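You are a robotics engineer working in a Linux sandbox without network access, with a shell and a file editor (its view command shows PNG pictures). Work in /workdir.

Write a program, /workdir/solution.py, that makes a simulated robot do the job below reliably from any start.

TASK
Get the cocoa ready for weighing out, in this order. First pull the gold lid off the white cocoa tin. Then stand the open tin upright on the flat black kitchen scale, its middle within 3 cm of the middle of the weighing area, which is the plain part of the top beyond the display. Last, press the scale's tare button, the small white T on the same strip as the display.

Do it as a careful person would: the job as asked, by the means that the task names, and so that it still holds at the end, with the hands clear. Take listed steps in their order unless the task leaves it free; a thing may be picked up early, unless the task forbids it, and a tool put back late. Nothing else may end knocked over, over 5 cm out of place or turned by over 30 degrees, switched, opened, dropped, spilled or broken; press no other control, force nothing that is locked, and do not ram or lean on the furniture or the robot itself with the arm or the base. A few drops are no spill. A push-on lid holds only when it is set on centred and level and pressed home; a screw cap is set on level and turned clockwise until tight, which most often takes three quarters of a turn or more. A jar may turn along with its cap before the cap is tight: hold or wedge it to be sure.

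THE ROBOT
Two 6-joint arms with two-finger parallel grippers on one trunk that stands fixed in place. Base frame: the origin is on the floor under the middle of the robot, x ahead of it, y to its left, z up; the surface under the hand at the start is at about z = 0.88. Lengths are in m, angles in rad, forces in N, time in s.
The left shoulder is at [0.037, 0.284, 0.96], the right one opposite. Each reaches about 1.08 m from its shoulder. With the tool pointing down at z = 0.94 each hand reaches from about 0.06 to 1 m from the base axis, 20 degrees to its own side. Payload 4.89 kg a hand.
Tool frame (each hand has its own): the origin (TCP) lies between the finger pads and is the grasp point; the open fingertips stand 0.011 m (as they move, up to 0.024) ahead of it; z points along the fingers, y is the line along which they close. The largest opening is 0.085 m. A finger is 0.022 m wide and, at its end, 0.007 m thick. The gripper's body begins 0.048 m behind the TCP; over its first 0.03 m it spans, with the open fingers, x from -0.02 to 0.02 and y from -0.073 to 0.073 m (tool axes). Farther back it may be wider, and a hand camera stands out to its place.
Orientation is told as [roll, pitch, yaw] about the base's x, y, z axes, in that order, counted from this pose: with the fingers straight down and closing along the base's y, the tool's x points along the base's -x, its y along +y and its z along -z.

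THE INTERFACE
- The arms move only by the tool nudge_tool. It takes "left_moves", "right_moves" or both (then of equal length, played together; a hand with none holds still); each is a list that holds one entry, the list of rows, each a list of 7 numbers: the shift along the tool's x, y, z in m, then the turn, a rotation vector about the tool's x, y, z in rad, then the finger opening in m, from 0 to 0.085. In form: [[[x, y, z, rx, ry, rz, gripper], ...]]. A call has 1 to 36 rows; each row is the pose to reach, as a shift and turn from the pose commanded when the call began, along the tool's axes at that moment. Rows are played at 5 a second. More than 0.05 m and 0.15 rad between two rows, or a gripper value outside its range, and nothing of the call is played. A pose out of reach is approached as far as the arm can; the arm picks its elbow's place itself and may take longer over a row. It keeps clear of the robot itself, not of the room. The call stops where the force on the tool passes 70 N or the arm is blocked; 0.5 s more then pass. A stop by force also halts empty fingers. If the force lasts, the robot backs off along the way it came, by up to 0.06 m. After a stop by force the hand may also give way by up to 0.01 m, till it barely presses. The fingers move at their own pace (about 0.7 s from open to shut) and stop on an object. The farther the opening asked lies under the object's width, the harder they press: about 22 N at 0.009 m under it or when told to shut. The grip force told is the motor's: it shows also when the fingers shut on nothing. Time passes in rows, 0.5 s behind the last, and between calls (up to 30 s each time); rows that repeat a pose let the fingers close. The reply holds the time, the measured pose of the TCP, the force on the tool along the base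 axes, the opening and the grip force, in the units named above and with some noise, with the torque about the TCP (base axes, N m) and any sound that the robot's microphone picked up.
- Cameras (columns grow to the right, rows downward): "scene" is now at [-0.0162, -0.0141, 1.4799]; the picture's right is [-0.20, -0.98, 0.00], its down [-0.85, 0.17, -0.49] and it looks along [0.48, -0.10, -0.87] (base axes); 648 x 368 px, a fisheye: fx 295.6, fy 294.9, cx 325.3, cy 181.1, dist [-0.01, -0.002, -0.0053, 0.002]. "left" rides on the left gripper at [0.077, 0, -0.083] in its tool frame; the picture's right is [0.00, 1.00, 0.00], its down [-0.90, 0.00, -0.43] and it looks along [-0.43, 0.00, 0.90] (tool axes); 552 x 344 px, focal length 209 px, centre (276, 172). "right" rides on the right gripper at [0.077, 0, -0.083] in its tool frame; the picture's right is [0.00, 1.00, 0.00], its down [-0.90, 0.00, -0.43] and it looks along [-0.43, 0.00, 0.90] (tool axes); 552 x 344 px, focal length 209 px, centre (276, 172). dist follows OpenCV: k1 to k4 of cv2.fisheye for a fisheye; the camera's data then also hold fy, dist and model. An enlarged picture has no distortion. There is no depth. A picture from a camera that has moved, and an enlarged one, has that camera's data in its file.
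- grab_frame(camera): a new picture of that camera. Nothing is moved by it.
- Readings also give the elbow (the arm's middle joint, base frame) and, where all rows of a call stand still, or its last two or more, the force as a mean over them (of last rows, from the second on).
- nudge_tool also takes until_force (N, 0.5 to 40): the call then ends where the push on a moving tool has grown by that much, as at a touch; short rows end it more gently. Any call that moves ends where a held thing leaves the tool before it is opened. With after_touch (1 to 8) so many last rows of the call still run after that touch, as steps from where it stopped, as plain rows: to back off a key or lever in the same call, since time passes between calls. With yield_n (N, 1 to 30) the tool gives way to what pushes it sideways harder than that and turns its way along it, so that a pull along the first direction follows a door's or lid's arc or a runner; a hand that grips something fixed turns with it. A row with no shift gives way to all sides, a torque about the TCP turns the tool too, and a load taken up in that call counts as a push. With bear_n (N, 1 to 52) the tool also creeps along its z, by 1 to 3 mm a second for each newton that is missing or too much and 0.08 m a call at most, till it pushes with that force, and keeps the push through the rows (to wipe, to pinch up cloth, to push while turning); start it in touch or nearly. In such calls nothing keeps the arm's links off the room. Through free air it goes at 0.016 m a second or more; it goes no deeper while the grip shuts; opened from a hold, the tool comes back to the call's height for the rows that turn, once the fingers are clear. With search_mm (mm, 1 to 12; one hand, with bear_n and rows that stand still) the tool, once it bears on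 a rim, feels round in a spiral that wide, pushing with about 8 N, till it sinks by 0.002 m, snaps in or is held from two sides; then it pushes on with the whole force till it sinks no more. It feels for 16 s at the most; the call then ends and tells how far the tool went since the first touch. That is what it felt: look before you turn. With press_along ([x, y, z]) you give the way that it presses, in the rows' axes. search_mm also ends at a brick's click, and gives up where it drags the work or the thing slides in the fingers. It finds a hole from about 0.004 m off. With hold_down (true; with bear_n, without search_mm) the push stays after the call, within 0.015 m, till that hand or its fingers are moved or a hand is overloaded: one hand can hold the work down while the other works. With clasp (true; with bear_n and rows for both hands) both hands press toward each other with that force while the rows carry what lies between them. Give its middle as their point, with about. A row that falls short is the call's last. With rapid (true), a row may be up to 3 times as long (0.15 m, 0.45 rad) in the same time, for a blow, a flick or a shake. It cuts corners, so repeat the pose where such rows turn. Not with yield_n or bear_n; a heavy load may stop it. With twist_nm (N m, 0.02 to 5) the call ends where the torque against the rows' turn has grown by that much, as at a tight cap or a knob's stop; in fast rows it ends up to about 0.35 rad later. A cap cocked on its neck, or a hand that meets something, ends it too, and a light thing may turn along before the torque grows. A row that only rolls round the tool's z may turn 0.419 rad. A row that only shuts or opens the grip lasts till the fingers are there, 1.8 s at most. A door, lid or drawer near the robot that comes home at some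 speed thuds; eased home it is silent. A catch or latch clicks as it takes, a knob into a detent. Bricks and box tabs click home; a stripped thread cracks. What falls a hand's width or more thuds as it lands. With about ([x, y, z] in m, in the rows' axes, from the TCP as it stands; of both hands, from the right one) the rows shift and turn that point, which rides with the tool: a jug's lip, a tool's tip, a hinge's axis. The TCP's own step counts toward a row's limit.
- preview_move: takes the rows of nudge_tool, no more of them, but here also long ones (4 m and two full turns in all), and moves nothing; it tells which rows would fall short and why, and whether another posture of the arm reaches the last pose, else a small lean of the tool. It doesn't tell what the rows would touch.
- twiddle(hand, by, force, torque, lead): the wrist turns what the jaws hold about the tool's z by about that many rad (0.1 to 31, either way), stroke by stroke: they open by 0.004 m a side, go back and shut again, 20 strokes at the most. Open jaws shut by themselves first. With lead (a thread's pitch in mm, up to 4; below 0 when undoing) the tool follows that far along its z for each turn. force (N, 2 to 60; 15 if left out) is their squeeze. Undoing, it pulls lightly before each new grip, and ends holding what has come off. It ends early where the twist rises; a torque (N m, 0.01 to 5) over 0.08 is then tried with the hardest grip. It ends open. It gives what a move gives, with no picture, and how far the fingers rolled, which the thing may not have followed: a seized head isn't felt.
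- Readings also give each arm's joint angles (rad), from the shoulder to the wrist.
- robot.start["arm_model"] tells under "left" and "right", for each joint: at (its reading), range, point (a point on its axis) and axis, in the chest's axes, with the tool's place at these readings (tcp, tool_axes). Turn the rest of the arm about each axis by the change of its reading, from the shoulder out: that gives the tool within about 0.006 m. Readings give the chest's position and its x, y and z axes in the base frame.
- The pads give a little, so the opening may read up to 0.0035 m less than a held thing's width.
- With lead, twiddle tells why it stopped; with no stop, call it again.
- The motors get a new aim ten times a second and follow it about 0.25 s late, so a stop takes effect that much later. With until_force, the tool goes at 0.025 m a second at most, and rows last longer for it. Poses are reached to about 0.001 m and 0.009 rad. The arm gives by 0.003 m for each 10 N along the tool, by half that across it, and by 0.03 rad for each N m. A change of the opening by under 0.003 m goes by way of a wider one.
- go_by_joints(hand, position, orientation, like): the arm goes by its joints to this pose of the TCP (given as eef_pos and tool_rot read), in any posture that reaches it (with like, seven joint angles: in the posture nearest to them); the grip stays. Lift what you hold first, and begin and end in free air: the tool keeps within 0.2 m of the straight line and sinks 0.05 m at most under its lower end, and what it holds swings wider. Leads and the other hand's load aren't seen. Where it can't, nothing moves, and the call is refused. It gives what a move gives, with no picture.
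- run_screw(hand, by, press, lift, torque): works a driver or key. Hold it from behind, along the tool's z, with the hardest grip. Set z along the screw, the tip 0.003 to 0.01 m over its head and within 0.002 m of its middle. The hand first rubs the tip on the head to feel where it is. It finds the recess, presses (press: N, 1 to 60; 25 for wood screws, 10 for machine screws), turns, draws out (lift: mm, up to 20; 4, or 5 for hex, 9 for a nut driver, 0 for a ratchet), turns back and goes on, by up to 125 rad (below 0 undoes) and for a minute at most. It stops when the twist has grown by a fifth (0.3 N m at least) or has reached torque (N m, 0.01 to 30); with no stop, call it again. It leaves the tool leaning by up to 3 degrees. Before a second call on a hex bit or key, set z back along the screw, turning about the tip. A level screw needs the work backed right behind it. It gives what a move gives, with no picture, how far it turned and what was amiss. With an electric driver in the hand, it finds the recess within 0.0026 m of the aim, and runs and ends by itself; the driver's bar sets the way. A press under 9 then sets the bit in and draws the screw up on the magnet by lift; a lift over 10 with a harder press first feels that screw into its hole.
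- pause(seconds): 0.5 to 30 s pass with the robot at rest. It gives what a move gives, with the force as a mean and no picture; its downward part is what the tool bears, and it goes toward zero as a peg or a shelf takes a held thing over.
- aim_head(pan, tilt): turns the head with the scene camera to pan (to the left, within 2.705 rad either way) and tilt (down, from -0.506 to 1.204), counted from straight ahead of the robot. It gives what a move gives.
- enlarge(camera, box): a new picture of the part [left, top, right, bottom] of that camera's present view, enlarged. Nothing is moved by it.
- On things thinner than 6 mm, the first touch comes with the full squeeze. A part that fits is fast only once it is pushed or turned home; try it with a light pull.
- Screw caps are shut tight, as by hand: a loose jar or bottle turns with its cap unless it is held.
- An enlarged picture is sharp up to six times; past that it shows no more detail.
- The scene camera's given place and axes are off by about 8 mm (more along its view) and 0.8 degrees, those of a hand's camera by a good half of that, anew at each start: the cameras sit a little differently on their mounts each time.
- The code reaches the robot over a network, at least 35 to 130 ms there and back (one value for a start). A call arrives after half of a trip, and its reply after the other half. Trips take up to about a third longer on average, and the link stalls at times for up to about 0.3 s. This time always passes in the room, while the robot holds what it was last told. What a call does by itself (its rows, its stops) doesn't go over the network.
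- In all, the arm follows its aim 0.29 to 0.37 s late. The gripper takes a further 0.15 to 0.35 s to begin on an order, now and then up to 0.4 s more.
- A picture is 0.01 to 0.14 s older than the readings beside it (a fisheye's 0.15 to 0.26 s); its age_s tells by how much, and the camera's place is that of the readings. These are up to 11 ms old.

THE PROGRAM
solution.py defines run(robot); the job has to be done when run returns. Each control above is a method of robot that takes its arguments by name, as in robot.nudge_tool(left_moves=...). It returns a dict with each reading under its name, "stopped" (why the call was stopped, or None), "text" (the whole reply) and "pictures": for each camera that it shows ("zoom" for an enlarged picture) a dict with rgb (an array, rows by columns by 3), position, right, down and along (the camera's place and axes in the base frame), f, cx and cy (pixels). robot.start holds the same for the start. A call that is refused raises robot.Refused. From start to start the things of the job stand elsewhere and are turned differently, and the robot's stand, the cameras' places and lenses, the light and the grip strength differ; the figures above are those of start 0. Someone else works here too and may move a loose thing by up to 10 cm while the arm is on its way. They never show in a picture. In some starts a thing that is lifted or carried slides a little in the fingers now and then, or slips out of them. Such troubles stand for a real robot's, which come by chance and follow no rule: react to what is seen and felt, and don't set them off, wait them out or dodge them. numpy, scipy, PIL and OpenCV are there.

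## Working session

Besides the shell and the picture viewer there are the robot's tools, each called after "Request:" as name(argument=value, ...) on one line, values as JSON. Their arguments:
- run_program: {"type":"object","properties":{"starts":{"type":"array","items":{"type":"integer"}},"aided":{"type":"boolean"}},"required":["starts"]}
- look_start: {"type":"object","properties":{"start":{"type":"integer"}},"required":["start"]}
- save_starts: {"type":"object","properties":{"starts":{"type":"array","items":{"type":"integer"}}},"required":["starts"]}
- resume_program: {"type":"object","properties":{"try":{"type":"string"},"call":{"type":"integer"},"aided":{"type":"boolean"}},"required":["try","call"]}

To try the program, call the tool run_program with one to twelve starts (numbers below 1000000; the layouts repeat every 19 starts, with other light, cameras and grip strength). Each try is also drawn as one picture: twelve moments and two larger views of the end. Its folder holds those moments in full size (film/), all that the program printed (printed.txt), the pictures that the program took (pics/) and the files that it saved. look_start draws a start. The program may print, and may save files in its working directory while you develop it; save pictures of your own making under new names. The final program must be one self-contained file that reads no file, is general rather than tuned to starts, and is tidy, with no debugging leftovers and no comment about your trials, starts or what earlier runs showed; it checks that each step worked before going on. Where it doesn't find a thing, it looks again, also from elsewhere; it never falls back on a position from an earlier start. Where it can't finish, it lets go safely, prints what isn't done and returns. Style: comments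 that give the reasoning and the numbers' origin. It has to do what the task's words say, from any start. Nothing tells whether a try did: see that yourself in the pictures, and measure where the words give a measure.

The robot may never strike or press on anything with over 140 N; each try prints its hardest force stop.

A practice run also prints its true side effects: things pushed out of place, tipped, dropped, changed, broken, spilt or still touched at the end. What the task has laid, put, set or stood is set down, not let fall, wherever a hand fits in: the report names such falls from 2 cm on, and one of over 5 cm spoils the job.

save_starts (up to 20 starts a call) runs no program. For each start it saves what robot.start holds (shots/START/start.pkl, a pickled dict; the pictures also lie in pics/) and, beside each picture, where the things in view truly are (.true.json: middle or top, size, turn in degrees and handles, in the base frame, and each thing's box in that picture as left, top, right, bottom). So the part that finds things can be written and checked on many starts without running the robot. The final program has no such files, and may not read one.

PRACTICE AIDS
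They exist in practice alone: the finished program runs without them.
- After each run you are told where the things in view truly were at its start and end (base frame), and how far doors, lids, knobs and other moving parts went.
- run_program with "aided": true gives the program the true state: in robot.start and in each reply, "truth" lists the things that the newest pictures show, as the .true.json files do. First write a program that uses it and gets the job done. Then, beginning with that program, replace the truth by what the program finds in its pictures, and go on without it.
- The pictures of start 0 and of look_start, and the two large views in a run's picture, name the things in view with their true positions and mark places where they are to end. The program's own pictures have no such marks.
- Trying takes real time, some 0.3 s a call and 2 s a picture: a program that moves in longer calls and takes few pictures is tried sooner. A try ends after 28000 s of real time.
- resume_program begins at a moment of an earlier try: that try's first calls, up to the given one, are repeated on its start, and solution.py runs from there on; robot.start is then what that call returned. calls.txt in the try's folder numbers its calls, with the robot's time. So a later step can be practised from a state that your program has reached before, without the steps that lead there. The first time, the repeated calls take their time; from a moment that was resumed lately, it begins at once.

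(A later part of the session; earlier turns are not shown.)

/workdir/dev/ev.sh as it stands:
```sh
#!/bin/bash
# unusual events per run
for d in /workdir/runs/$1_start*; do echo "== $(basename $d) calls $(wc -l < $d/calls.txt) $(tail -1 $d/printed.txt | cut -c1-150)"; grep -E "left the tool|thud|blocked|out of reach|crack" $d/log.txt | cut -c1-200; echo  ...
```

Request:
run_program(starts=[219,220,221,222,223,224,225,226,227,228,229,230])

```text
start 219: the program ran to its end; ended at 149 s after 77 calls; force stops 0; side effects: none; picture: runs/019_start219/film.png
truly, at the start (base frame, m): cocoa tin middle [0.553, -0.067, 0.943], turned -3.0 degrees; kitchen scale pan top [0.818, 0.085, 0.898], turned -90.0 degrees; kitchen scale tare button middle [0.714, 0.03, 0.899], slid to -0.0 (shut 0.0, open 0.002); lid middle [0.553, -0.067, 1.0], turned -3.0 degrees; microwave power dial middle [0.79, 0.276, 1.074], turned to 180.0 degrees (shut 0.0, open 180.0); mug middle [0.78, -0.35, 0.927], turned 180.0 degrees; used plate middle [0.77, -0.175, 0.89], turned -90.0 degrees; microwave timer dial middle [0.79, 0.276, 0.977], turned to 0.0 degrees (shut 0.0, open 300.0); tea towel middle [0.613, 0.42, 0.883], its own corners [[0.499, 0.253, 0.881], [0.504, 0.255, 0.883], [0.503, 0.261, 0.884], [0.503, 0.266, 0.886]], 27% lying open; top drawer middle [0.662, -0.199, 0.761], slid to 0.0 (shut 0.0, open 0.475)
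truly, at the end (base frame, m): cocoa tin middle [0.818, 0.087, 0.961], turned -1.0 degrees; kitchen scale pan top [0.818, 0.085, 0.898], turned -90.0 degrees; kitchen scale tare button middle [0.714, 0.03, 0.899], slid to -0.0 (shut 0.0, open 0.002); microwave power dial middle [0.79, 0.276, 1.074], turned to 180.0 degrees (shut 0.0, open 180.0); microwave timer dial middle [0.79, 0.276, 0.977], turned to 0.0 degrees (shut 0.0, open 300.0); crumb middle [0.586, 0.158, 0.883], turned -75.0 degrees; used plate middle [0.77, -0.175, 0.89], turned -90.0 degrees; crumb middle [0.559, 0.131, 0.883], turned -59.0 degrees; crumb middle [0.583, 0.122, 0.883], turned -4.0 degrees; crumb middle [0.594, 0.108, 0.883], turned -23.0 degrees; crumb middle [0.574, 0.104, 0.882], turned 20.0 degrees; tea towel middle [0.613, 0.42, 0.883], its own corners [[0.499, 0.253, 0.881], [0.504, 0.255, 0.883], [0.503, 0.261, 0.884], [0.503, 0.266, 0.886]], 27% lying open; crumb middle [0.582, 0.089, 0.883], turned -66.0 degrees; used cup middle [0.895, -0.055, 0.92], turned 70.0 degrees; crumb middle [0.592, 0.057, 0.882], turned 77.0 degrees; mug middle [0.78, -0.35, 0.927], turned 180.0 degrees
truly, parts that move: kitchen scale tare button slides from 0 (shut) to 2 (open) mm: -0 at the start, -0 to 1.5 on the way, -0 at the end; microwave power dial turns from 0 (shut) to 180 (open) degrees: 180 at the start, 180 to 180 on the way, 180 at the end; microwave timer dial turns from 0 (shut) to 300 (open) degrees: 0 at the start, 0 to 0 on the way, 0 at the end; top drawer slides from 0 (shut) to 475 (open) mm: 0 at the start, 0 to 0 on the way, 0 at the end; microwave door turns from 0 (shut) to 100 (open) degrees: 0 at the start, 0 to 0 on the way, 0 at the end; kettle switch turns from 0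 (shut) to 14 (open) degrees: 0 at the start, 0 to 0 on the way, 0 at the end; second drawer slides from 0 (shut) to 475 (open) mm: 0 at the start, 0 to 0 on the way, 0 at the end; kettle lid turns from 0 (shut) to 82 (open) degrees: -0 at the start, -0 to -0 on the way, -0 at the end
Done: the open tin stands on the scale, and the scale is tared.

start 220: the program ran to its end; ended at 150 s after 78 calls; force stops 0; side effects: none; picture: runs/019_start220/film.png
truly, at the start (base frame, m): cocoa tin middle [0.534, 0.056, 0.943], turned 72.0 degrees; kitchen scale pan top [0.768, 0.185, 0.898], turned -90.0 degrees; kitchen scale tare button middle [0.664, 0.13, 0.899], slid to -0.0 (shut 0.0, open 0.002); microwave power dial middle [0.741, 0.376, 1.074], turned to 180.0 degrees (shut 0.0, open 180.0); lid middle [0.534, 0.056, 1.0], turned 72.0 degrees; microwave timer dial middle [0.741, 0.376, 0.977], turned to 0.0 degrees (shut 0.0, open 300.0); tea towel middle [0.563, 0.52, 0.883], its own corners [[0.449, 0.353, 0.881], [0.454, 0.355, 0.883], [0.453, 0.361, 0.884], [0.453, 0.366, 0.886]], 27% lying open; kitchen scale middle [0.75, 0.185, 0.889], turned -90.0 degrees; used plate middle [0.72, -0.075, 0.89], turned -90.0 degrees; mug middle [0.73, -0.25, 0.927], turned 180.0 degrees; microwave door middle [0.768, 0.606, 1.021], turned to 0.0 degrees (shut 0.0, open 100.0)
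truly, at the end (base frame, m): cocoa tin middle [0.768, 0.182, 0.961], turned 71.0 degrees; kitchen scale pan top [0.768, 0.185, 0.898], turned -90.0 degrees; kitchen scale tare button middle [0.664, 0.13, 0.899], slid to -0.0 (shut 0.0, open 0.002); microwave power dial middle [0.741, 0.376, 1.074], turned to 180.0 degrees (shut 0.0, open 180.0); microwave timer dial middle [0.741, 0.376, 0.977], turned to 0.0 degrees (shut 0.0, open 300.0); crumb middle [0.536, 0.258, 0.883], turned -75.0 degrees; crumb middle [0.509, 0.231, 0.883], turned -59.0 degrees; used plate middle [0.72, -0.075, 0.89], turned -90.0 degrees; crumb middle [0.533, 0.222, 0.883], turned -4.0 degrees; crumb middle [0.544, 0.208, 0.883], turned -23.0 degrees; crumb middle [0.524, 0.204, 0.882], turned 20.0 degrees; crumb middle [0.532, 0.189, 0.883], turned -66.0 degrees; tea towel middle [0.563, 0.52, 0.883], its own corners [[0.449, 0.353, 0.881], [0.454, 0.355, 0.883], [0.453, 0.361, 0.884], [0.453, 0.366, 0.886]], 27% lying open; crumb middle [0.542, 0.157, 0.882], turned 77.0 degrees; used cup middle [0.845, 0.045, 0.92], turned 70.0 degrees; mug middle [0.73, -0.25, 0.927], turned 180.0 degrees
truly, parts that move: kitchen scale tare button slides from 0 (shut) to 2 (open) mm: -0 at the start, -0 to 1.6 on the way, -0 at the end; microwave power dial turns from 0 (shut) to 180 (open) degrees: 180 at the start, 180 to 180 on the way, 180 at the end; microwave timer dial turns from 0 (shut) to 300 (open) degrees: 0 at the start, 0 to 0 on the way, 0 at the end; microwave door turns from 0 (shut) to 100 (open) degrees: 0 at the start, 0 to 0 on the way, 0 at the end; dial turns from 0 (shut) to 355 (open) degrees: 0 at the start, 0 to 0 on the way, 0 at the end; kettle switch turns from 0 (shut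) to 14 (open) degrees: 0 at the start, 0 to 0 on the way, 0 at the end; kettle lid turns from 0 (shut) to 82 (open) degrees: -0 at the start, -0 to -0 on the way, -0 at the end; top drawer slides from 0 (shut) to 475 (open) mm: 0 at the start, 0 to 0 on the way, 0 at the end
Done: the open tin stands on the scale, and the scale is tared.

start 221: the program ran to its end; ended at 143 s after 74 calls; force stops 0; side effects: none; picture: runs/019_start221/film.png
truly, at the start (base frame, m): cocoa tin middle [0.585, -0.041, 0.943], turned -12.0 degrees; kitchen scale pan top [0.818, 0.135, 0.898], turned -90.0 degrees; kitchen scale tare button middle [0.714, 0.08, 0.899], slid to -0.0 (shut 0.0, open 0.002); microwave power dial middle [0.791, 0.326, 1.074], turned to 180.0 degrees (shut 0.0, open 180.0); microwave timer dial middle [0.791, 0.326, 0.977], turned to 0.0 degrees (shut 0.0, open 300.0); lid middle [0.585, -0.041, 1.0], turned -12.0 degrees; tea towel middle [0.613, 0.47, 0.883], its own corners [[0.499, 0.303, 0.881], [0.504, 0.305, 0.883], [0.503, 0.311, 0.884], [0.503, 0.316, 0.886]], 27% lying open; microwave door middle [0.818, 0.556, 1.021], turned to 0.0 degrees (shut 0.0, open 100.0); kitchen scale middle [0.8, 0.135, 0.889], turned -90.0 degrees; mug middle [0.78, -0.3, 0.927], turned 180.0 degrees; kitchen timer middle [1.0, 0.5, 1.167], turned -90.0 degrees; dial middle [1.0, 0.5, 1.198], turned to 0.0 degrees (shut 0.0, open 355.0); used plate middle [0.77, -0.125, 0.89], turned -90.0 degrees
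truly, at the end (base frame, m): cocoa tin middle [0.818, 0.137, 0.961], turned -10.0 degrees; kitchen scale pan top [0.818, 0.135, 0.898], turned -90.0 degrees; kitchen scale tare button middle [0.714, 0.08, 0.899], slid to -0.0 (shut 0.0, open 0.002); microwave power dial middle [0.791, 0.326, 1.074], turned to 180.0 degrees (shut 0.0, open 180.0); microwave timer dial middle [0.791, 0.326, 0.977], turned to 0.0 degrees (shut 0.0, open 300.0); crumb middle [0.586, 0.208, 0.883], turned -75.0 degrees; used plate middle [0.77, -0.125, 0.89], turned -90.0 degrees; crumb middle [0.583, 0.172, 0.883], turned -4.0 degrees; crumb middle [0.594, 0.158, 0.883], turned -23.0 degrees; crumb middle [0.574, 0.154, 0.882], turned 20.0 degrees; tea towel middle [0.613, 0.47, 0.883], its own corners [[0.499, 0.303, 0.881], [0.504, 0.305, 0.883], [0.503, 0.311, 0.884], [0.503, 0.316, 0.886]], 27% lying open; crumb middle [0.582, 0.139, 0.883], turned -66.0 degrees; crumb middle [0.592, 0.107, 0.882], turned 77.0 degrees; used cup middle [0.895, -0.005, 0.92], turned 70.0 degrees; mug middle [0.78, -0.3, 0.927], turned 180.0 degrees; teapot lid middle [0.975, -0.194, 1.009], turned -90.0 degrees
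truly, parts that move: kitchen scale tare button slides from 0 (shut) to 2 (open) mm: -0 at the start, -0 to 1.5 on the way, -0 at the end; microwave power dial turns from 0 (shut) to 180 (open) degrees: 180 at the start, 180 to 180 on the way, 180 at the end; microwave timer dial turns from 0 (shut) to 300 (open) degrees: 0 at the start, 0 to 0 on the way, 0 at the end; microwave door turns from 0 (shut) to 100 (open) degrees: 0 at the start, 0 to 0 on the way, 0 at the end; dial turns from 0 (shut) to 355 (open) degrees: 0 at the start, 0 to 0 on the way, 0 at the end; kettle switch turns from 0 (shut) to 14 (open) degrees: 0 at the start, 0 to 0 on the way, 0 at the end; kettle lid turns from 0 (shut) to 82 (open) degrees: -0 at the start, -0 to -0 on the way, -0 at the end; top drawer slides from 0 (shut) to 475 (open) mm: 0 at the start, 0 to 0 on the way, 0 at the end
Done: the open tin stands on the scale, and the scale is tared.

start 222: the program ran to its end; ended at 139 s after 73 calls; force stops 0; side effects: none; picture: runs/019_start222/film.png
truly, at the start (base frame, m): cocoa tin middle [0.561, 0.008, 0.943], turned -170.0 degrees; kitchen scale pan top [0.768, 0.135, 0.898], turned -90.0 degrees; kitchen scale tare button middle [0.664, 0.08, 0.899], slid to -0.0 (shut 0.0, open 0.002); lid middle [0.561, 0.008, 1.0], turned -170.0 degrees; microwave power dial middle [0.741, 0.326, 1.074], turned to 180.0 degrees (shut 0.0, open 180.0); mug middle [0.73, -0.3, 0.927], turned 180.0 degrees; used plate middle [0.72, -0.125, 0.89], turned -90.0 degrees; microwave timer dial middle [0.741, 0.326, 0.977], turned to 0.0 degrees (shut 0.0, open 300.0)
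truly, at the end (base frame, m): cocoa tin middle [0.768, 0.137, 0.961], turned -169.0 degrees; kitchen scale pan top [0.768, 0.135, 0.898], turned -90.0 degrees; kitchen scale tare button middle [0.664, 0.08, 0.899], slid to -0.0 (shut 0.0, open 0.002); microwave power dial middle [0.741, 0.326, 1.074], turned to 180.0 degrees (shut 0.0, open 180.0); microwave timer dial middle [0.741, 0.326, 0.977], turned to 0.0 degrees (shut 0.0, open 300.0); crumb middle [0.536, 0.208, 0.883], turned -75.0 degrees; used plate middle [0.72, -0.125, 0.89], turned -90.0 degrees; crumb middle [0.533, 0.172, 0.883], turned -4.0 degrees; crumb middle [0.544, 0.158, 0.883], turned -23.0 degrees; crumb middle [0.524, 0.154, 0.882], turned 20.0 degrees; tea towel middle [0.563, 0.47, 0.883], its own corners [[0.449, 0.303, 0.881], [0.454, 0.305, 0.883], [0.453, 0.311, 0.884], [0.453, 0.316, 0.886]], 27% lying open; crumb middle [0.532, 0.139, 0.883], turned -66.0 degrees; used cup middle [0.845, -0.005, 0.92], turned 70.0 degrees; crumb middle [0.542, 0.107, 0.882], turned 77.0 degrees; mug middle [0.73, -0.3, 0.927], turned 180.0 degrees; teapot lid middle [0.925, -0.194, 1.009], turned -90.0 degrees
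truly, parts that move: kitchen scale tare button slides from 0 (shut) to 2 (open) mm: -0 at the start, -0 to 1.5 on the way, -0 at the end; microwave power dial turns from 0 (shut) to 180 (open) degrees: 180 at the start, 180 to 180 on the way, 180 at the end; microwave timer dial turns from 0 (shut) to 300 (open) degrees: 0 at the start, 0 to 0 on the way, 0 at the end; top drawer slides from 0 (shut) to 475 (open) mm: 0 at the start, 0 to 0 on the way, 0 at the end; microwave door turns from 0 (shut) to 100 (open) degrees: 0 at the start, 0 to 0 on the way, 0 at the end; dial turns from 0 (shut) to 355 (open) degrees: 0 at the start, 0 to 0 on the way, 0 at the end; kettle switch turns from 0 (shut) to 14 (open) degrees: 0 at the start, 0 to 0 on the way, 0 at the end; kettle lid turns from 0 (shut) to 82 (open) degrees: -0 at the start, -0 to -0 on the way, -0 at the end
Done: the open tin stands on the scale, and the scale is tared.

start 223: the program ran to its end; ended at 150 s after 74 calls; force stops 0; side effects: none; picture: runs/019_start223/film.png
truly, at the start (base frame, m): cocoa tin middle [0.461, -0.123, 0.943], turned -89.0 degrees; kitchen scale pan top [0.718, 0.135, 0.898], turned -90.0 degrees; kitchen scale tare button middle [0.614, 0.08, 0.899], slid to -0.0 (shut 0.0, open 0.002); lid middle [0.461, -0.123, 1.0], turned -89.0 degrees; microwave power dial middle [0.691, 0.326, 1.074], turned to 180.0 degrees (shut 0.0, open 180.0); microwave timer dial middle [0.691, 0.326, 0.977], turned to 0.0 degrees (shut 0.0, open 300.0); kitchen scale middle [0.7, 0.135, 0.889], turned -90.0 degrees; tea towel middle [0.513, 0.47, 0.883], its own corners [[0.399, 0.303, 0.881], [0.404, 0.305, 0.883], [0.403, 0.311, 0.884], [0.403,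 0.316, 0.886]], 27% lying open; used plate middle [0.67, -0.125, 0.89], turned -90.0 degrees; mug middle [0.68, -0.3, 0.927], turned 180.0 degrees; microwave door middle [0.718, 0.556, 1.021], turned to 0.0 degrees (shut 0.0, open 100.0)
truly, at the end (base frame, m): cocoa tin middle [0.72, 0.132, 0.961], turned -75.0 degrees; kitchen scale pan top [0.718, 0.135, 0.898], turned -90.0 degrees; kitchen scale tare button middle [0.614, 0.08, 0.899], slid to -0.0 (shut 0.0, open 0.002); microwave power dial middle [0.691, 0.326, 1.074], turned to 180.0 degrees (shut 0.0, open 180.0); microwave timer dial middle [0.691, 0.326, 0.977], turned to 0.0 degrees (shut 0.0, open 300.0); crumb middle [0.486, 0.208, 0.883], turned -75.0 degrees; crumb middle [0.483, 0.172, 0.883], turned -4.0 degrees; used plate middle [0.67, -0.125, 0.89], turned -90.0 degrees; crumb middle [0.494, 0.158, 0.883], turned -23.0 degrees; crumb middle [0.474, 0.154, 0.882], turned 20.0 degrees; crumb middle [0.482, 0.139, 0.883], turned -66.0 degrees; tea towel middle [0.513, 0.47, 0.883], its own corners [[0.399, 0.303, 0.881], [0.404, 0.305, 0.883], [0.403, 0.311, 0.884], [0.403, 0.316, 0.886]], 27% lying open; crumb middle [0.492, 0.107, 0.882], turned 77.0 degrees; used cup middle [0.795, -0.005, 0.92], turned 70.0 degrees; mug middle [0.68, -0.3, 0.927], turned 180.0 degrees; teapot lid middle [0.875, -0.194, 1.009], turned -90.0 degrees
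truly, parts that move: kitchen scale tare button slides from 0 (shut) to 2 (open) mm: -0 at the start, -0 to 1.4 on the way, -0 at the end; microwave power dial turns from 0 (shut) to 180 (open) degrees: 180 at the start, 180 to 180 on the way, 180 at the end; microwave timer dial turns from 0 (shut) to 300 (open) degrees: 0 at the start, 0 to 0 on the way, 0 at the end; microwave door turns from 0 (shut) to 100 (open) degrees: 0 at the start, 0 to 0 on the way, 0 at the end; top drawer slides from 0 (shut) to 475 (open) mm: 0 at the start, 0 to 0 on the way, 0 at the end; microwave turntable turns from 0 (shut) to 90 (open) degrees: 0 at the start, 0 to 0 on the way, 0 at the end; dial turns from 0 (shut) to 355 (open) degrees: 0 at the start, 0 to 0 on the way, 0 at the end; second drawer slides from 0 (shut) to 475 (open) mm: 0 at the start, 0 to 0 on the way, 0 at the end
Done: the open tin stands on the scale, and the scale is tared.

start 224: the program ran to its end; ended at 154 s after 79 calls; force stops 0; side effects: none; picture: runs/019_start224/film.png
truly, at the start (base frame, m): cocoa tin middle [0.404, -0.173, 0.943], turned -83.0 degrees; kitchen scale pan top [0.718, 0.085, 0.898], turned -90.0 degrees; kitchen scale tare button middle [0.614, 0.03, 0.899], slid to -0.0 (shut 0.0, open 0.002); lid middle [0.404, -0.173, 1.0], turned -83.0 degrees; microwave power dial middle [0.69, 0.276, 1.074], turned to 180.0 degrees (shut 0.0, open 180.0); mug middle [0.68, -0.35, 0.927], turned 180.0 degrees; used plate middle [0.67, -0.175, 0.89], turned -90.0 degrees; microwave timer dial middle [0.69, 0.276, 0.977], turned to 0.0 degrees (shut 0.0, open 300.0); kitchen scale middle [0.7, 0.085, 0.889], turned -90.0 degrees; teapot lid middle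 [0.875, -0.244, 1.009], turned -90.0 degrees; tea towel middle [0.513, 0.42, 0.883], its own corners [[0.399, 0.253, 0.881], [0.404, 0.255, 0.883], [0.403, 0.261, 0.884], [0.403, 0.266, 0.886]], 27% lying open; worn sponge middle [0.782, -0.365, 0.892]; used cup middle [0.795, -0.055, 0.92], turned 70.0 degrees; top drawer middle [0.562, -0.199, 0.761], slid to 0.0 (shut 0.0, open 0.475)
truly, at the end (base frame, m): cocoa tin middle [0.719, 0.083, 0.961], turned -61.0 degrees; kitchen scale pan top [0.718, 0.085, 0.898], turned -90.0 degrees; kitchen scale tare button middle [0.614, 0.03, 0.899], slid to -0.0 (shut 0.0, open 0.002); microwave power dial middle [0.69, 0.276, 1.074], turned to 180.0 degrees (shut 0.0, open 180.0); microwave timer dial middle [0.69, 0.276, 0.977], turned to 0.0 degrees (shut 0.0, open 300.0); crumb middle [0.486, 0.158, 0.883], turned -75.0 degrees; used plate middle [0.67, -0.175, 0.89], turned -90.0 degrees; crumb middle [0.483, 0.122, 0.883], turned -4.0 degrees; crumb middle [0.494, 0.108, 0.883], turned -23.0 degrees; crumb middle [0.474, 0.104, 0.882], turned 20.0 degrees; crumb middle [0.482, 0.089, 0.883], turned -66.0 degrees; tea towel middle [0.513, 0.42, 0.883], its own corners [[0.399, 0.253, 0.881], [0.404, 0.255, 0.883], [0.403, 0.261, 0.884], [0.403, 0.266, 0.886]], 27% lying open; crumb middle [0.492, 0.057, 0.882], turned 77.0 degrees; mug middle [0.68, -0.35, 0.927], turned 180.0 degrees; used cup middle [0.795, -0.055, 0.92], turned 70.0 degrees; teapot lid middle [0.875, -0.244, 1.009], turned -90.0 degrees
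truly, parts that move: kitchen scale tare button slides from 0 (shut) to 2 (open) mm: -0 at the start, -0 to 1.6 on the way, -0 at the end; microwave power dial turns from 0 (shut) to 180 (open) degrees: 180 at the start, 180 to 180 on the way, 180 at the end; microwave timer dial turns from 0 (shut) to 300 (open) degrees: 0 at the start, 0 to 0 on the way, 0 at the end; top drawer slides from 0 (shut) to 475 (open) mm: 0 at the start, 0 to 0 on the way, 0 at the end; microwave door turns from 0 (shut) to 100 (open) degrees: 0 at the start, 0 to 0 on the way, 0 at the end; dial turns from 0 (shut) to 355 (open) degrees: 0 at the start, 0 to 0 on the way, 0 at the end; microwave turntable turns from 0 (shut) to 90 (open) degrees: 0 at the start, 0 to 0 on the way, 0 at the end; second drawer slides from 0 (shut) to 475 (open) mm: 0 at the start, 0 to 0 on the way, 0 at the end
Done: the open tin stands on the scale, and the scale is tared.

start 225: the program ran to its end; ended at 158 s after 83 calls; force stops 0; side effects: none; picture: runs/019_start225/film.png
truly, at the start (base frame, m): cocoa tin middle [0.555, -0.174, 0.943], turned 133.0 degrees; kitchen scale pan top [0.818, 0.135, 0.898], turned -90.0 degrees; kitchen scale tare button middle [0.714, 0.08, 0.899], slid to -0.0 (shut 0.0, open 0.002); lid middle [0.555, -0.174, 1.0], turned 133.0 degrees; microwave power dial middle [0.79, 0.326, 1.074], turned to 180.0 degrees (shut 0.0, open 180.0); microwave timer dial middle [0.79, 0.326, 0.977], turned to 0.0 degrees (shut 0.0, open 300.0); kitchen scale middle [0.8, 0.135, 0.889], turned -90.0 degrees; tea towel middle [0.613, 0.47, 0.883], its own corners [[0.499, 0.303, 0.881], [0.504, 0.305, 0.883], [0.503, 0.312, 0.884], [0.503,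 0.316, 0.886]], 27% lying open
truly, at the end (base frame, m): cocoa tin middle [0.816, 0.132, 0.961], turned 145.0 degrees; kitchen scale pan top [0.818, 0.135, 0.898], turned -90.0 degrees; kitchen scale tare button middle [0.714, 0.08, 0.899], slid to -0.0 (shut 0.0, open 0.002); microwave power dial middle [0.79, 0.326, 1.074], turned to 180.0 degrees (shut 0.0, open 180.0); microwave timer dial middle [0.79, 0.326, 0.977], turned to 0.0 degrees (shut 0.0, open 300.0); crumb middle [0.586, 0.208, 0.883], turned -75.0 degrees; used plate middle [0.77, -0.125, 0.89], turned -90.0 degrees; crumb middle [0.559, 0.181, 0.883], turned -59.0 degrees; crumb middle [0.583, 0.172, 0.883], turned -4.0 degrees; crumb middle [0.594, 0.158, 0.883], turned -23.0 degrees; crumb middle [0.574, 0.154, 0.882], turned 20.0 degrees; crumb middle [0.582, 0.139, 0.883], turned -66.0 degrees; tea towel middle [0.613, 0.47, 0.883], its own corners [[0.499, 0.303, 0.881], [0.504, 0.305, 0.883], [0.503, 0.312, 0.884], [0.503, 0.316, 0.886]], 27% lying open; crumb middle [0.592, 0.107, 0.882], turned 77.0 degrees; used cup middle [0.895, -0.005, 0.92], turned 70.0 degrees; mug middle [0.78, -0.3, 0.927], turned 180.0 degrees
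truly, parts that move: kitchen scale tare button slides from 0 (shut) to 2 (open) mm: -0 at the start, -0 to 1.5 on the way, -0 at the end; microwave power dial turns from 0 (shut) to 180 (open) degrees: 180 at the start, 180 to 180 on the way, 180 at the end; microwave timer dial turns from 0 (shut) to 300 (open) degrees: 0 at the start, 0 to 0 on the way, 0 at the end; microwave door turns from 0 (shut) to 100 (open) degrees: 0 at the start, 0 to 0 on the way, 0 at the end; top drawer slides from 0 (shut) to 475 (open) mm: 0 at the start, 0 to 0 on the way, 0 at the end; second drawer slides from 0 (shut) to 475 (open) mm: 0 at the start, 0 to 0 on the way, 0 at the end; kettle lid turns from 0 (shut) to 82 (open) degrees: -0 at the start, -0 to -0 on the way, -0 at the end
Done: the open tin stands on the scale, and the scale is tared.

start 226: the program ran to its end; ended at 141 s after 76 calls; force stops 0; side effects: none; picture: runs/019_start226/film.png
truly, at the start (base frame, m): cocoa tin middle [0.482, -0.036, 0.943], turned -80.0 degrees; kitchen scale pan top [0.818, 0.185, 0.898], turned -90.0 degrees; kitchen scale tare button middle [0.714, 0.13, 0.899], slid to -0.0 (shut 0.0, open 0.002); lid middle [0.482, -0.036, 1.0], turned -80.0 degrees; microwave power dial middle [0.79, 0.376, 1.074], turned to 180.0 degrees (shut 0.0, open 180.0); used plate middle [0.77, -0.075, 0.89], turned -90.0 degrees; mug middle [0.78, -0.25, 0.927], turned 180.0 degrees; microwave timer dial middle [0.79, 0.376, 0.977], turned to 0.0 degrees (shut 0.0, open 300.0); tea towel middle [0.613, 0.52, 0.883], its own corners [[0.499, 0.353, 0.881], [0.504, 0.355, 0.883], [0.503, 0.362, 0.884], [0.503, 0.366, 0.886]], 27% lying open; top drawer middle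 [0.662, -0.099, 0.761], slid to 0.0 (shut 0.0, open 0.475); worn sponge middle [0.882, -0.265, 0.892]
truly, at the end (base frame, m): cocoa tin middle [0.818, 0.18, 0.961], turned -72.0 degrees; kitchen scale pan top [0.818, 0.185, 0.898], turned -90.0 degrees; kitchen scale tare button middle [0.714, 0.13, 0.899], slid to -0.0 (shut 0.0, open 0.002); microwave power dial middle [0.79, 0.376, 1.074], turned to 180.0 degrees (shut 0.0, open 180.0); microwave timer dial middle [0.79, 0.376, 0.977], turned to 0.0 degrees (shut 0.0, open 300.0); crumb middle [0.586, 0.258, 0.883], turned -75.0 degrees; used plate middle [0.77, -0.075, 0.89], turned -90.0 degrees; crumb middle [0.583, 0.222, 0.883], turned -4.0 degrees; crumb middle [0.594, 0.208, 0.883], turned -23.0 degrees; crumb middle [0.574, 0.204, 0.882], turned 20.0 degrees; crumb middle [0.582, 0.189, 0.883], turned -66.0 degrees; tea towel middle [0.613, 0.52, 0.883], its own corners [[0.499, 0.353, 0.881], [0.504, 0.355, 0.883], [0.503, 0.362, 0.884], [0.503, 0.366, 0.886]], 27% lying open; crumb middle [0.592, 0.157, 0.882], turned 77.0 degrees; used cup middle [0.895, 0.045, 0.92], turned 70.0 degrees; mug middle [0.78, -0.25, 0.927], turned 180.0 degrees; teapot lid middle [0.975, -0.144, 1.009], turned -90.0 degrees
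truly, parts that move: kitchen scale tare button slides from 0 (shut) to 2 (open) mm: -0 at the start, -0 to 1.7 on the way, -0 at the end; microwave power dial turns from 0 (shut) to 180 (open) degrees: 180 at the start, 180 to 180 on the way, 180 at the end; microwave timer dial turns from 0 (shut) to 300 (open) degrees: 0 at the start, 0 to 0 on the way, 0 at the end; top drawer slides from 0 (shut) to 475 (open) mm: 0 at the start, 0 to 0 on the way, 0 at the end; microwave door turns from 0 (shut) to 100 (open) degrees: 0 at the start, 0 to 0 on the way, 0 at the end; second drawer slides from 0 (shut) to 475 (open) mm: 0 at the start, 0 to 0 on the way, 0 at the end; kettle lid turns from 0 (shut) to 82 (open) degrees: -0 at the start, -0 to -0 on the way, -0 at the end
Done: the open tin stands on the scale, and the scale is tared.

start 227: the program ran to its end; ended at 153 s after 80 calls; force stops 0; side effects: none; picture: runs/019_start227/film.png
truly, at the start (base frame, m): cocoa tin middle [0.443, -0.052, 0.943], turned -169.0 degrees; kitchen scale pan top [0.768, 0.085, 0.898], turned -90.0 degrees; kitchen scale tare button middle [0.664, 0.03, 0.899], slid to -0.0 (shut 0.0, open 0.002); microwave power dial middle [0.74, 0.276, 1.074], turned to 180.0 degrees (shut 0.0, open 180.0); lid middle [0.443, -0.052, 1.0], turned -169.0 degrees; microwave timer dial middle [0.74, 0.276, 0.977], turned to 0.0 degrees (shut 0.0, open 300.0); tea towel middle [0.563, 0.42, 0.883], its own corners [[0.449, 0.253, 0.881], [0.454, 0.255, 0.883], [0.453, 0.261, 0.884], [0.453, 0.266, 0.886]], 27% lying open; microwave door middle [0.768, 0.506, 1.021], turned to 0.0 degrees (shut 0.0, open 100.0); mug middle [0.73, -0.35, 0.927], turned 180.0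 degrees; used plate middle [0.72, -0.175, 0.89], turned -90.0 degrees; kitchen scale middle [0.75, 0.085, 0.889], turned -90.0 degrees
truly, at the end (base frame, m): cocoa tin middle [0.77, 0.082, 0.961], turned -157.0 degrees; kitchen scale pan top [0.768, 0.085, 0.898], turned -90.0 degrees; kitchen scale tare button middle [0.664, 0.03, 0.899], slid to -0.0 (shut 0.0, open 0.002); microwave power dial middle [0.74, 0.276, 1.074], turned to 180.0 degrees (shut 0.0, open 180.0); microwave timer dial middle [0.74, 0.276, 0.977], turned to 0.0 degrees (shut 0.0, open 300.0); crumb middle [0.536, 0.158, 0.883], turned -75.0 degrees; used plate middle [0.72, -0.175, 0.89], turned -90.0 degrees; crumb middle [0.533, 0.122, 0.883], turned -4.0 degrees; crumb middle [0.544, 0.108, 0.883], turned -23.0 degrees; crumb middle [0.524, 0.104, 0.882], turned 20.0 degrees; tea towel middle [0.563, 0.42, 0.883], its own corners [[0.449, 0.253, 0.881], [0.454, 0.255, 0.883], [0.453, 0.261, 0.884], [0.453, 0.266, 0.886]], 27% lying open; crumb middle [0.532, 0.089, 0.883], turned -66.0 degrees; used cup middle [0.845, -0.055, 0.92], turned 70.0 degrees; crumb middle [0.542, 0.057, 0.882], turned 77.0 degrees; mug middle [0.73, -0.35, 0.927], turned 180.0 degrees; teapot lid middle [0.925, -0.244, 1.009], turned -90.0 degrees
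truly, parts that move: kitchen scale tare button slides from 0 (shut) to 2 (open) mm: -0 at the start, -0 to 1.5 on the way, -0 at the end; microwave power dial turns from 0 (shut) to 180 (open) degrees: 180 at the start, 180 to 180 on the way, 180 at the end; microwave timer dial turns from 0 (shut) to 300 (open) degrees: 0 at the start, 0 to 0 on the way, 0 at the end; microwave door turns from 0 (shut) to 100 (open) degrees: 0 at the start, 0 to 0 on the way, 0 at the end; top drawer slides from 0 (shut) to 475 (open) mm: 0 at the start, 0 to 0 on the way, 0 at the end; microwave turntable turns from 0 (shut) to 90 (open) degrees: 0 at the start, 0 to 0 on the way, 0 at the end; dial turns from 0 (shut) to 355 (open) degrees: 0 at the start, 0 to 0 on the way, 0 at the end; second drawer slides from 0 (shut) to 475 (open) mm: 0 at the start, 0 to 0 on the way, 0 at the end
Done: the open tin stands on the scale, and the scale is tared.

start 228: the program ran to its end; ended at 173 s after 87 calls; force stops 0; side effects: none; picture: runs/019_start228/film.png
truly, at the start (base frame, m): cocoa tin middle [0.488, -0.166, 0.943], turned -83.0 degrees; kitchen scale pan top [0.768, 0.135, 0.898], turned -90.0 degrees; kitchen scale tare button middle [0.664, 0.08, 0.899], slid to -0.0 (shut 0.0, open 0.002); lid middle [0.488, -0.166, 1.0], turned -83.0 degrees; mug middle [0.73, -0.3, 0.927], turned 180.0 degrees; microwave power dial middle [0.741, 0.326, 1.074], turned to 180.0 degrees (shut 0.0, open 180.0); used plate middle [0.72, -0.125, 0.89], turned -90.0 degrees; microwave timer dial middle [0.741, 0.326, 0.977], turned to 0.0 degrees (shut 0.0, open 300.0); kitchen scale middle [0.75, 0.135, 0.889], turned -90.0 degrees; top drawer middle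 [0.612, -0.149, 0.761], slid to 0.0 (shut 0.0, open 0.475); worn sponge middle [0.832, -0.315, 0.892]; teapot lid middle [0.925, -0.194, 1.009], turned -90.0 degrees; dish brush middle [0.778, -0.405, 0.9], turned 0.0 degrees
truly, at the end (base frame, m): cocoa tin middle [0.768, 0.138, 0.961], turned -68.0 degrees; kitchen scale pan top [0.768, 0.135, 0.898], turned -90.0 degrees; kitchen scale tare button middle [0.664, 0.08, 0.899], slid to -0.0 (shut 0.0, open 0.002); microwave power dial middle [0.741, 0.326, 1.074], turned to 180.0 degrees (shut 0.0, open 180.0); microwave timer dial middle [0.741, 0.326, 0.977], turned to 0.0 degrees (shut 0.0, open 300.0); crumb middle [0.536, 0.208, 0.883], turned -75.0 degrees; used plate middle [0.72, -0.125, 0.89], turned -90.0 degrees; crumb middle [0.533, 0.172, 0.883], turned -4.0 degrees; crumb middle [0.544, 0.158, 0.883], turned -23.0 degrees; crumb middle [0.524, 0.154, 0.882], turned 20.0 degrees; tea towel middle [0.563, 0.47, 0.883], its own corners [[0.449, 0.303, 0.881], [0.454, 0.305, 0.883], [0.453, 0.311, 0.884], [0.453, 0.316, 0.886]], 27% lying open; crumb middle [0.532, 0.139, 0.883], turned -66.0 degrees; crumb middle [0.564, 0.137, 0.882], turned 83.0 degrees; used cup middle [0.845, -0.005, 0.92], turned 70.0 degrees; crumb middle [0.542, 0.107, 0.882], turned 77.0 degrees; mug middle [0.73, -0.3, 0.927], turned 180.0 degrees
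truly, parts that move: kitchen scale tare button slides from 0 (shut) to 2 (open) mm: -0 at the start, -0 to 1.5 on the way, -0 at the end; microwave power dial turns from 0 (shut) to 180 (open) degrees: 180 at the start, 180 to 180 on the way, 180 at the end; microwave timer dial turns from 0 (shut) to 300 (open) degrees: 0 at the start, 0 to 0 on the way, 0 at the end; top drawer slides from 0 (shut) to 475 (open) mm: 0 at the start, 0 to 0 on the way, 0 at the end; microwave door turns from 0 (shut) to 100 (open) degrees: 0 at the start, 0 to 0 on the way, 0 at the end; dial turns from 0 (shut) to 355 (open) degrees: 0 at the start, 0 to 0 on the way, 0 at the end; second drawer slides from 0 (shut) to 475 (open) mm: 0 at the start, 0 to 0 on the way, 0 at the end; kettle lid turns from 0 (shut) to 82 (open) degrees: -0 at the start, -0 to -0 on the way, -0 at the end
Done: the open tin stands on the scale, and the scale is tared.

start 229: the program ran to its end; ended at 145 s after 73 calls; force stops 0; side effects: none; picture: runs/019_start229/film.png
truly, at the start (base frame, m): cocoa tin middle [0.559, -0.157, 0.943], turned -1.0 degrees; kitchen scale pan top [0.818, 0.135, 0.898], turned -90.0 degrees; kitchen scale tare button middle [0.714, 0.08, 0.899], slid to -0.0 (shut 0.0, open 0.002); lid middle [0.559, -0.157, 1.0], turned -1.0 degrees; microwave power dial middle [0.791, 0.326, 1.074], turned to 180.0 degrees (shut 0.0, open 180.0); mug middle [0.78, -0.3, 0.927], turned 180.0 degrees; microwave timer dial middle [0.791, 0.326, 0.977], turned to 0.0 degrees (shut 0.0, open 300.0); used plate middle [0.77, -0.125, 0.89], turned -90.0 degrees; dish brush middle [0.828, -0.405, 0.9], turned 0.0 degrees; tea towel middle [0.613, 0.47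, 0.883], its own corners [[0.499, 0.303, 0.881], [0.504, 0.305, 0.883], [0.503, 0.311, 0.884], [0.503, 0.316, 0.886]], 27% lying open; worn sponge middle [0.882, -0.315, 0.892]; kitchen scale middle [0.8, 0.135, 0.889], turned -90.0 degrees; teapot lid middle [0.975, -0.194, 1.009], turned -90.0 degrees; top drawer middle [0.662, -0.149, 0.761], slid to 0.0 (shut 0.0, open 0.475)
truly, at the end (base frame, m): cocoa tin middle [0.82, 0.14, 0.961], turned 11.0 degrees; kitchen scale pan top [0.818, 0.135, 0.898], turned -90.0 degrees; kitchen scale tare button middle [0.714, 0.08, 0.899], slid to -0.0 (shut 0.0, open 0.002); microwave power dial middle [0.791, 0.326, 1.074], turned to 180.0 degrees (shut 0.0, open 180.0); microwave timer dial middle [0.791, 0.326, 0.977], turned to 0.0 degrees (shut 0.0, open 300.0); crumb middle [0.586, 0.208, 0.883], turned -75.0 degrees; used plate middle [0.77, -0.125, 0.89], turned -90.0 degrees; crumb middle [0.583, 0.172, 0.883], turned -4.0 degrees; crumb middle [0.594, 0.158, 0.883], turned -23.0 degrees; tea towel middle [0.613, 0.47, 0.883], its own corners [[0.499, 0.303, 0.881], [0.504, 0.305, 0.883], [0.503, 0.311, 0.884], [0.503, 0.316, 0.886]], 27% lying open; crumb middle [0.574, 0.154, 0.882], turned 20.0 degrees; crumb middle [0.582, 0.139, 0.883], turned -66.0 degrees; used cup middle [0.895, -0.005, 0.92], turned 70.0 degrees; crumb middle [0.592, 0.107, 0.882], turned 77.0 degrees; mug middle [0.78, -0.3, 0.927], turned 180.0 degrees; teapot lid middle [0.975, -0.194, 1.009], turned -90.0 degrees
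truly, parts that move: kitchen scale tare button slides from 0 (shut) to 2 (open) mm: -0 at the start, -0 to 1.6 on the way, -0 at the end; microwave power dial turns from 0 (shut) to 180 (open) degrees: 180 at the start, 180 to 180 on the way, 180 at the end; microwave timer dial turns from 0 (shut) to 300 (open) degrees: 0 at the start, 0 to 0 on the way, 0 at the end; top drawer slides from 0 (shut) to 475 (open) mm: 0 at the start, 0 to 0 on the way, 0 at the end; microwave door turns from 0 (shut) to 100 (open) degrees: 0 at the start, 0 to 0 on the way, 0 at the end; second drawer slides from 0 (shut) to 475 (open) mm: 0 at the start, 0 to 0 on the way, 0 at the end; kettle lid turns from 0 (shut) to 82 (open) degrees: -0 at the start, -0 to -0 on the way, -0 at the end
Done: the open tin stands on the scale, and the scale is tared.

start 230: the program ran to its end; ended at 153 s after 78 calls; force stops 0; side effects: none; picture: runs/019_start230/film.png
truly, at the start (base frame, m): cocoa tin middle [0.492, -0.164, 0.943], turned -58.0 degrees; kitchen scale pan top [0.768, 0.135, 0.898], turned -90.0 degrees; kitchen scale tare button middle [0.664, 0.08, 0.899], slid to -0.0 (shut 0.0, open 0.002); lid middle [0.492, -0.164, 1.0], turned -58.0 degrees; mug middle [0.73, -0.3, 0.927], turned 180.0 degrees; used plate middle [0.72, -0.125, 0.89], turned -90.0 degrees
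truly, at the end (base frame, m): cocoa tin middle [0.767, 0.139, 0.961], turned -43.0 degrees; kitchen scale pan top [0.768, 0.135, 0.898], turned -90.0 degrees; kitchen scale tare button middle [0.664, 0.08, 0.899], slid to -0.0 (shut 0.0, open 0.002); microwave power dial middle [0.741, 0.326, 1.074], turned to 180.0 degrees (shut 0.0, open 180.0); microwave timer dial middle [0.741, 0.326, 0.977], turned to 0.0 degrees (shut 0.0, open 300.0); crumb middle [0.536, 0.208, 0.883], turned -75.0 degrees; used plate middle [0.72, -0.125, 0.89], turned -90.0 degrees; crumb middle [0.533, 0.172, 0.883], turned -4.0 degrees; crumb middle [0.544, 0.158, 0.883], turned -23.0 degrees; crumb middle [0.524, 0.154, 0.882], turned 20.0 degrees; tea towel middle [0.563, 0.47, 0.883], its own corners [[0.449, 0.303, 0.881], [0.454, 0.305, 0.883], [0.453, 0.311, 0.884], [0.453, 0.316, 0.886]], 27% lying open; crumb middle [0.532, 0.139, 0.883], turned -66.0 degrees; used cup middle [0.845, -0.005, 0.92], turned 70.0 degrees; mug middle [0.73, -0.3, 0.927], turned 180.0 degrees; crumb middle [0.542, 0.107, 0.882], turned 77.0 degrees; teapot lid middle [0.925, -0.194, 1.009], turned -90.0 degrees
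truly, parts that move: kitchen scale tare button slides from 0 (shut) to 2 (open) mm: -0 at the start, -0 to 1.4 on the way, -0 at the end; top drawer slides from 0 (shut) to 475 (open) mm: 0 at the start, 0 to 0 on the way, 0 at the end; microwave power dial turns from 0 (shut) to 180 (open) degrees: 180 at the start, 180 to 180 on the way, 180 at the end; microwave timer dial turns from 0 (shut) to 300 (open) degrees: 0 at the start, 0 to 0 on the way, 0 at the end; microwave door turns from 0 (shut) to 100 (open) degrees: 0 at the start, 0 to 0 on the way, 0 at the end; dial turns from 0 (shut) to 355 (open) degrees: 0 at the start, 0 to 0 on the way, 0 at the end; second drawer slides from 0 (shut) to 475 (open) mm: 0 at the start, 0 to 0 on the way, 0 at the end; kettle lid turns from 0 (shut) to 82 (open) degrees: -0 at the start, -0 to -0 on the way, -0 at the end
Done: the open tin stands on the scale, and the scale is tared.
```

```bash
cd /workdir && bash dev/ev.sh 019 | grep -v ^==; grep -h tin_scores runs/019_*/log.txt | awk '{print $2}' | sort | head -3; grep -h "carry_to/feel" runs/019_*/log.txt | grep -c stopped; grep -h "reach_round_tin/feel" runs/019_*/log.txt | grep -c stopped;  for d in runs/019_*; do grep -B1 -m1 "find_lid" $d/log.txt | head -1| cut -c1-60; grep -m1 -A3 "LOOK 4 right" $d/log.txt | grep find_scale | cut -c1-70; done | sort | uniq -c | sort -rn | head -5
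```

```text
   2 fits, none:  1 find_lid 1 lid_over_mouth  lidgap 0.0854 0.0841  touch 0.8947 0.9607 0.9229 
   2 fits, none:  1 find_lid 1 lid_over_mouth  lidgap 0.0858 0.084  touch 0.8976 0.9584 0.9228 
   2 fits, none:  1 find_lid 1 lid_over_mouth  lidgap 0.0845  touch 0.895 0.9581 0.9226 
   2 fits, none:  1 find_lid 1 lid_over_mouth  lidgap 0.0848  touch 0.894 0.9581 0.9228 
   2 fits, none:  1 find_lid 1 lid_over_mouth  lidgap 0.0839  touch 0.8952 0.9597 0.9229 
   2 fits, none:  1 find_lid 1 lid_over_mouth  lidgap 0.0852 0.0842  touch 0.8935 0.9574 0.9228 
   2 fits, none:  1 find_lid 1 lid_over_mouth  lidgap 0.0852 0.0852 0.0843  touch 0.8966 0.958 0.9228 
   2 fits, none:  1 find_lid 1 find_scale 1 lid_over_mouth  lidgap 0.0842  touch 0.8941 0.9578 0.9225 
   2 fits, none:  1 find_lid 1 lid_over_mouth  lidgap 0.0856 0.0845  touch 0.8968 0.9587 0.9229 
   2 fits, none:  1 find_lid 1 lid_over_mouth  lidgap 0.0855 0.085 0.0856 0.084  touch 0.8948 0.9581 0.9228 
   2 fits, none:  1 find_lid 1 lid_over_mouth  lidgap 0.0848  touch 0.8942 0.9586 0.9227 
   2 fits, none:  1 find_lid 1 lid_over_mouth  lidgap 0.0855 0.0837  touch 0.8939 0.9577 0.9227 
0.65
0.68
0.69
0
0
     12 6 LOOK 0 scene measure_tin/search/look_from_head 
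      1      find_scale [[0.819, 0.1347], [0.7149, 0.0794], [1.0, -0.0026], Fa
      1      find_scale [[0.817, 0.14], [0.7135, 0.0833], [1.0, 0.0092], False
      1      find_scale [[0.817, 0.0856], [0.7133, 0.0301], [1.0, 0.0061], Fal
      1      find_scale [[0.8129, 0.1336], [0.7109, 0.0762], [0.9994, 0.0349],
```

Request:
save_starts(starts=[300,301,302,303,304,305,306,307,308,309,310,311,312,313,314,315,316,317,318,319])

```text
shots/300: start.pkl, pics/000_scene.true.json, pics/000_right.true.json, pics/000_left.true.json
shots/301: start.pkl, pics/000_scene.true.json, pics/000_right.true.json, pics/000_left.true.json
shots/302: start.pkl, pics/000_scene.true.json, pics/000_right.true.json, pics/000_left.true.json
shots/303: start.pkl, pics/000_scene.true.json, pics/000_right.true.json, pics/000_left.true.json
shots/304: start.pkl, pics/000_scene.true.json, pics/000_right.true.json, pics/000_left.true.json
shots/305: start.pkl, pics/000_scene.true.json, pics/000_right.true.json, pics/000_left.true.json
shots/306: start.pkl, pics/000_scene.true.json, pics/000_right.true.json, pics/000_left.true.json
shots/307: start.pkl, pics/000_scene.true.json, pics/000_right.true.json, pics/000_left.true.json
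shots/308: start.pkl, pics/000_scene.true.json, pics/000_right.true.json, pics/000_left.true.json
shots/309: start.pkl, pics/000_scene.true.json, pics/000_right.true.json, pics/000_left.true.json
shots/310: start.pkl, pics/000_scene.true.json, pics/000_right.true.json, pics/000_left.true.json
shots/311: start.pkl, pics/000_scene.true.json, pics/000_right.true.json, pics/000_left.true.json
shots/312: start.pkl, pics/000_scene.true.json, pics/000_right.true.json, pics/000_left.true.json
shots/313: start.pkl, pics/000_scene.true.json, pics/000_right.true.json, pics/000_left.true.json
shots/314: start.pkl, pics/000_scene.true.json, pics/000_right.true.json, pics/000_left.true.json
shots/315: start.pkl, pics/000_scene.true.json, pics/000_right.true.json, pics/000_left.true.json
shots/316: start.pkl, pics/000_scene.true.json, pics/000_right.true.json, pics/000_left.true.json
shots/317: start.pkl, pics/000_scene.true.json, pics/000_right.true.json, pics/000_left.true.json
shots/318: start.pkl, pics/000_scene.true.json, pics/000_right.true.json, pics/000_left.true.json
shots/319: start.pkl, pics/000_scene.true.json, pics/000_right.true.json, pics/000_left.true.json
```

Request:
save_starts(starts=[320,321,322,323,324,325,326,327,328,329,330,331,332,333,334,335,336,337,338,339])

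```text
shots/320: start.pkl, pics/000_scene.true.json, pics/000_right.true.json, pics/000_left.true.json
shots/321: start.pkl, pics/000_scene.true.json, pics/000_right.true.json, pics/000_left.true.json
shots/322: start.pkl, pics/000_scene.true.json, pics/000_right.true.json, pics/000_left.true.json
shots/323: start.pkl, pics/000_scene.true.json, pics/000_right.true.json, pics/000_left.true.json
shots/324: start.pkl, pics/000_scene.true.json, pics/000_right.true.json, pics/000_left.true.json
shots/325: start.pkl, pics/000_scene.true.json, pics/000_right.true.json, pics/000_left.true.json
shots/326: start.pkl, pics/000_scene.true.json, pics/000_right.true.json, pics/000_left.true.json
shots/327: start.pkl, pics/000_scene.true.json, pics/000_right.true.json, pics/000_left.true.json
shots/328: start.pkl, pics/000_scene.true.json, pics/000_right.true.json, pics/000_left.true.json
shots/329: start.pkl, pics/000_scene.true.json, pics/000_right.true.json, pics/000_left.true.json
shots/330: start.pkl, pics/000_scene.true.json, pics/000_right.true.json, pics/000_left.true.json
shots/331: start.pkl, pics/000_scene.true.json, pics/000_right.true.json, pics/000_left.true.json
shots/332: start.pkl, pics/000_scene.true.json, pics/000_right.true.json, pics/000_left.true.json
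shots/333: start.pkl, pics/000_scene.true.json, pics/000_right.true.json, pics/000_left.true.json
shots/334: start.pkl, pics/000_scene.true.json, pics/000_right.true.json, pics/000_left.true.json
shots/335: start.pkl, pics/000_scene.true.json, pics/000_right.true.json, pics/000_left.true.json
shots/336: start.pkl, pics/000_scene.true.json, pics/000_right.true.json, pics/000_left.true.json
shots/337: start.pkl, pics/000_scene.true.json, pics/000_right.true.json, pics/000_left.true.json
shots/338: start.pkl, pics/000_scene.true.json, pics/000_right.true.json, pics/000_left.true.json
shots/339: start.pkl, pics/000_scene.true.json, pics/000_right.true.json, pics/000_left.true.json
```

Request:
save_starts(starts=[340,341,342,343,344,345,346,347,348,349,350,351,352,353,354,355,356,357,358,359])

```text
shots/340: start.pkl, pics/000_scene.true.json, pics/000_right.true.json, pics/000_left.true.json
shots/341: start.pkl, pics/000_scene.true.json, pics/000_right.true.json, pics/000_left.true.json
shots/342: start.pkl, pics/000_scene.true.json, pics/000_right.true.json, pics/000_left.true.json
shots/343: start.pkl, pics/000_scene.true.json, pics/000_right.true.json, pics/000_left.true.json
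shots/344: start.pkl, pics/000_scene.true.json, pics/000_right.true.json, pics/000_left.true.json
shots/345: start.pkl, pics/000_scene.true.json, pics/000_right.true.json, pics/000_left.true.json
shots/346: start.pkl, pics/000_scene.true.json, pics/000_right.true.json, pics/000_left.true.json
shots/347: start.pkl, pics/000_scene.true.json, pics/000_right.true.json, pics/000_left.true.json
shots/348: start.pkl, pics/000_scene.true.json, pics/000_right.true.json, pics/000_left.true.json
shots/349: start.pkl, pics/000_scene.true.json, pics/000_right.true.json, pics/000_left.true.json
shots/350: start.pkl, pics/000_scene.true.json, pics/000_right.true.json, pics/000_left.true.json
shots/351: start.pkl, pics/000_scene.true.json, pics/000_right.true.json, pics/000_left.true.json
shots/352: start.pkl, pics/000_scene.true.json, pics/000_right.true.json, pics/000_left.true.json
shots/353: start.pkl, pics/000_scene.true.json, pics/000_right.true.json, pics/000_left.true.json
shots/354: start.pkl, pics/000_scene.true.json, pics/000_right.true.json, pics/000_left.true.json
shots/355: start.pkl, pics/000_scene.true.json, pics/000_right.true.json, pics/000_left.true.json
shots/356: start.pkl, pics/000_scene.true.json, pics/000_right.true.json, pics/000_left.true.json
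shots/357: start.pkl, pics/000_scene.true.json, pics/000_right.true.json, pics/000_left.true.json
shots/358: start.pkl, pics/000_scene.true.json, pics/000_right.true.json, pics/000_left.true.json
shots/359: start.pkl, pics/000_scene.true.json, pics/000_right.true.json, pics/000_left.true.json
```

Request:
save_starts(starts=[360,361,362,363,364,365,366,367,368,369,370,371,372,373,374,375,376,377,378,379])

```text
shots/360: start.pkl, pics/000_scene.true.json, pics/000_right.true.json, pics/000_left.true.json
shots/361: start.pkl, pics/000_scene.true.json, pics/000_right.true.json, pics/000_left.true.json
shots/362: start.pkl, pics/000_scene.true.json, pics/000_right.true.json, pics/000_left.true.json
shots/363: start.pkl, pics/000_scene.true.json, pics/000_right.true.json, pics/000_left.true.json
shots/364: start.pkl, pics/000_scene.true.json, pics/000_right.true.json, pics/000_left.true.json
shots/365: start.pkl, pics/000_scene.true.json, pics/000_right.true.json, pics/000_left.true.json
shots/366: start.pkl, pics/000_scene.true.json, pics/000_right.true.json, pics/000_left.true.json
shots/367: start.pkl, pics/000_scene.true.json, pics/000_right.true.json, pics/000_left.true.json
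shots/368: start.pkl, pics/000_scene.true.json, pics/000_right.true.json, pics/000_left.true.json
shots/369: start.pkl, pics/000_scene.true.json, pics/000_right.true.json, pics/000_left.true.json
shots/370: start.pkl, pics/000_scene.true.json, pics/000_right.true.json, pics/000_left.true.json
shots/371: start.pkl, pics/000_scene.true.json, pics/000_right.true.json, pics/000_left.true.json
shots/372: start.pkl, pics/000_scene.true.json, pics/000_right.true.json, pics/000_left.true.json
shots/373: start.pkl, pics/000_scene.true.json, pics/000_right.true.json, pics/000_left.true.json
shots/374: start.pkl, pics/000_scene.true.json, pics/000_right.true.json, pics/000_left.true.json
shots/375: start.pkl, pics/000_scene.true.json, pics/000_right.true.json, pics/000_left.true.json
shots/376: start.pkl, pics/000_scene.true.json, pics/000_right.true.json, pics/000_left.true.json
shots/377: start.pkl, pics/000_scene.true.json, pics/000_right.true.json, pics/000_left.true.json
shots/378: start.pkl, pics/000_scene.true.json, pics/000_right.true.json, pics/000_left.true.json
shots/379: start.pkl, pics/000_scene.true.json, pics/000_right.true.json, pics/000_left.true.json
```

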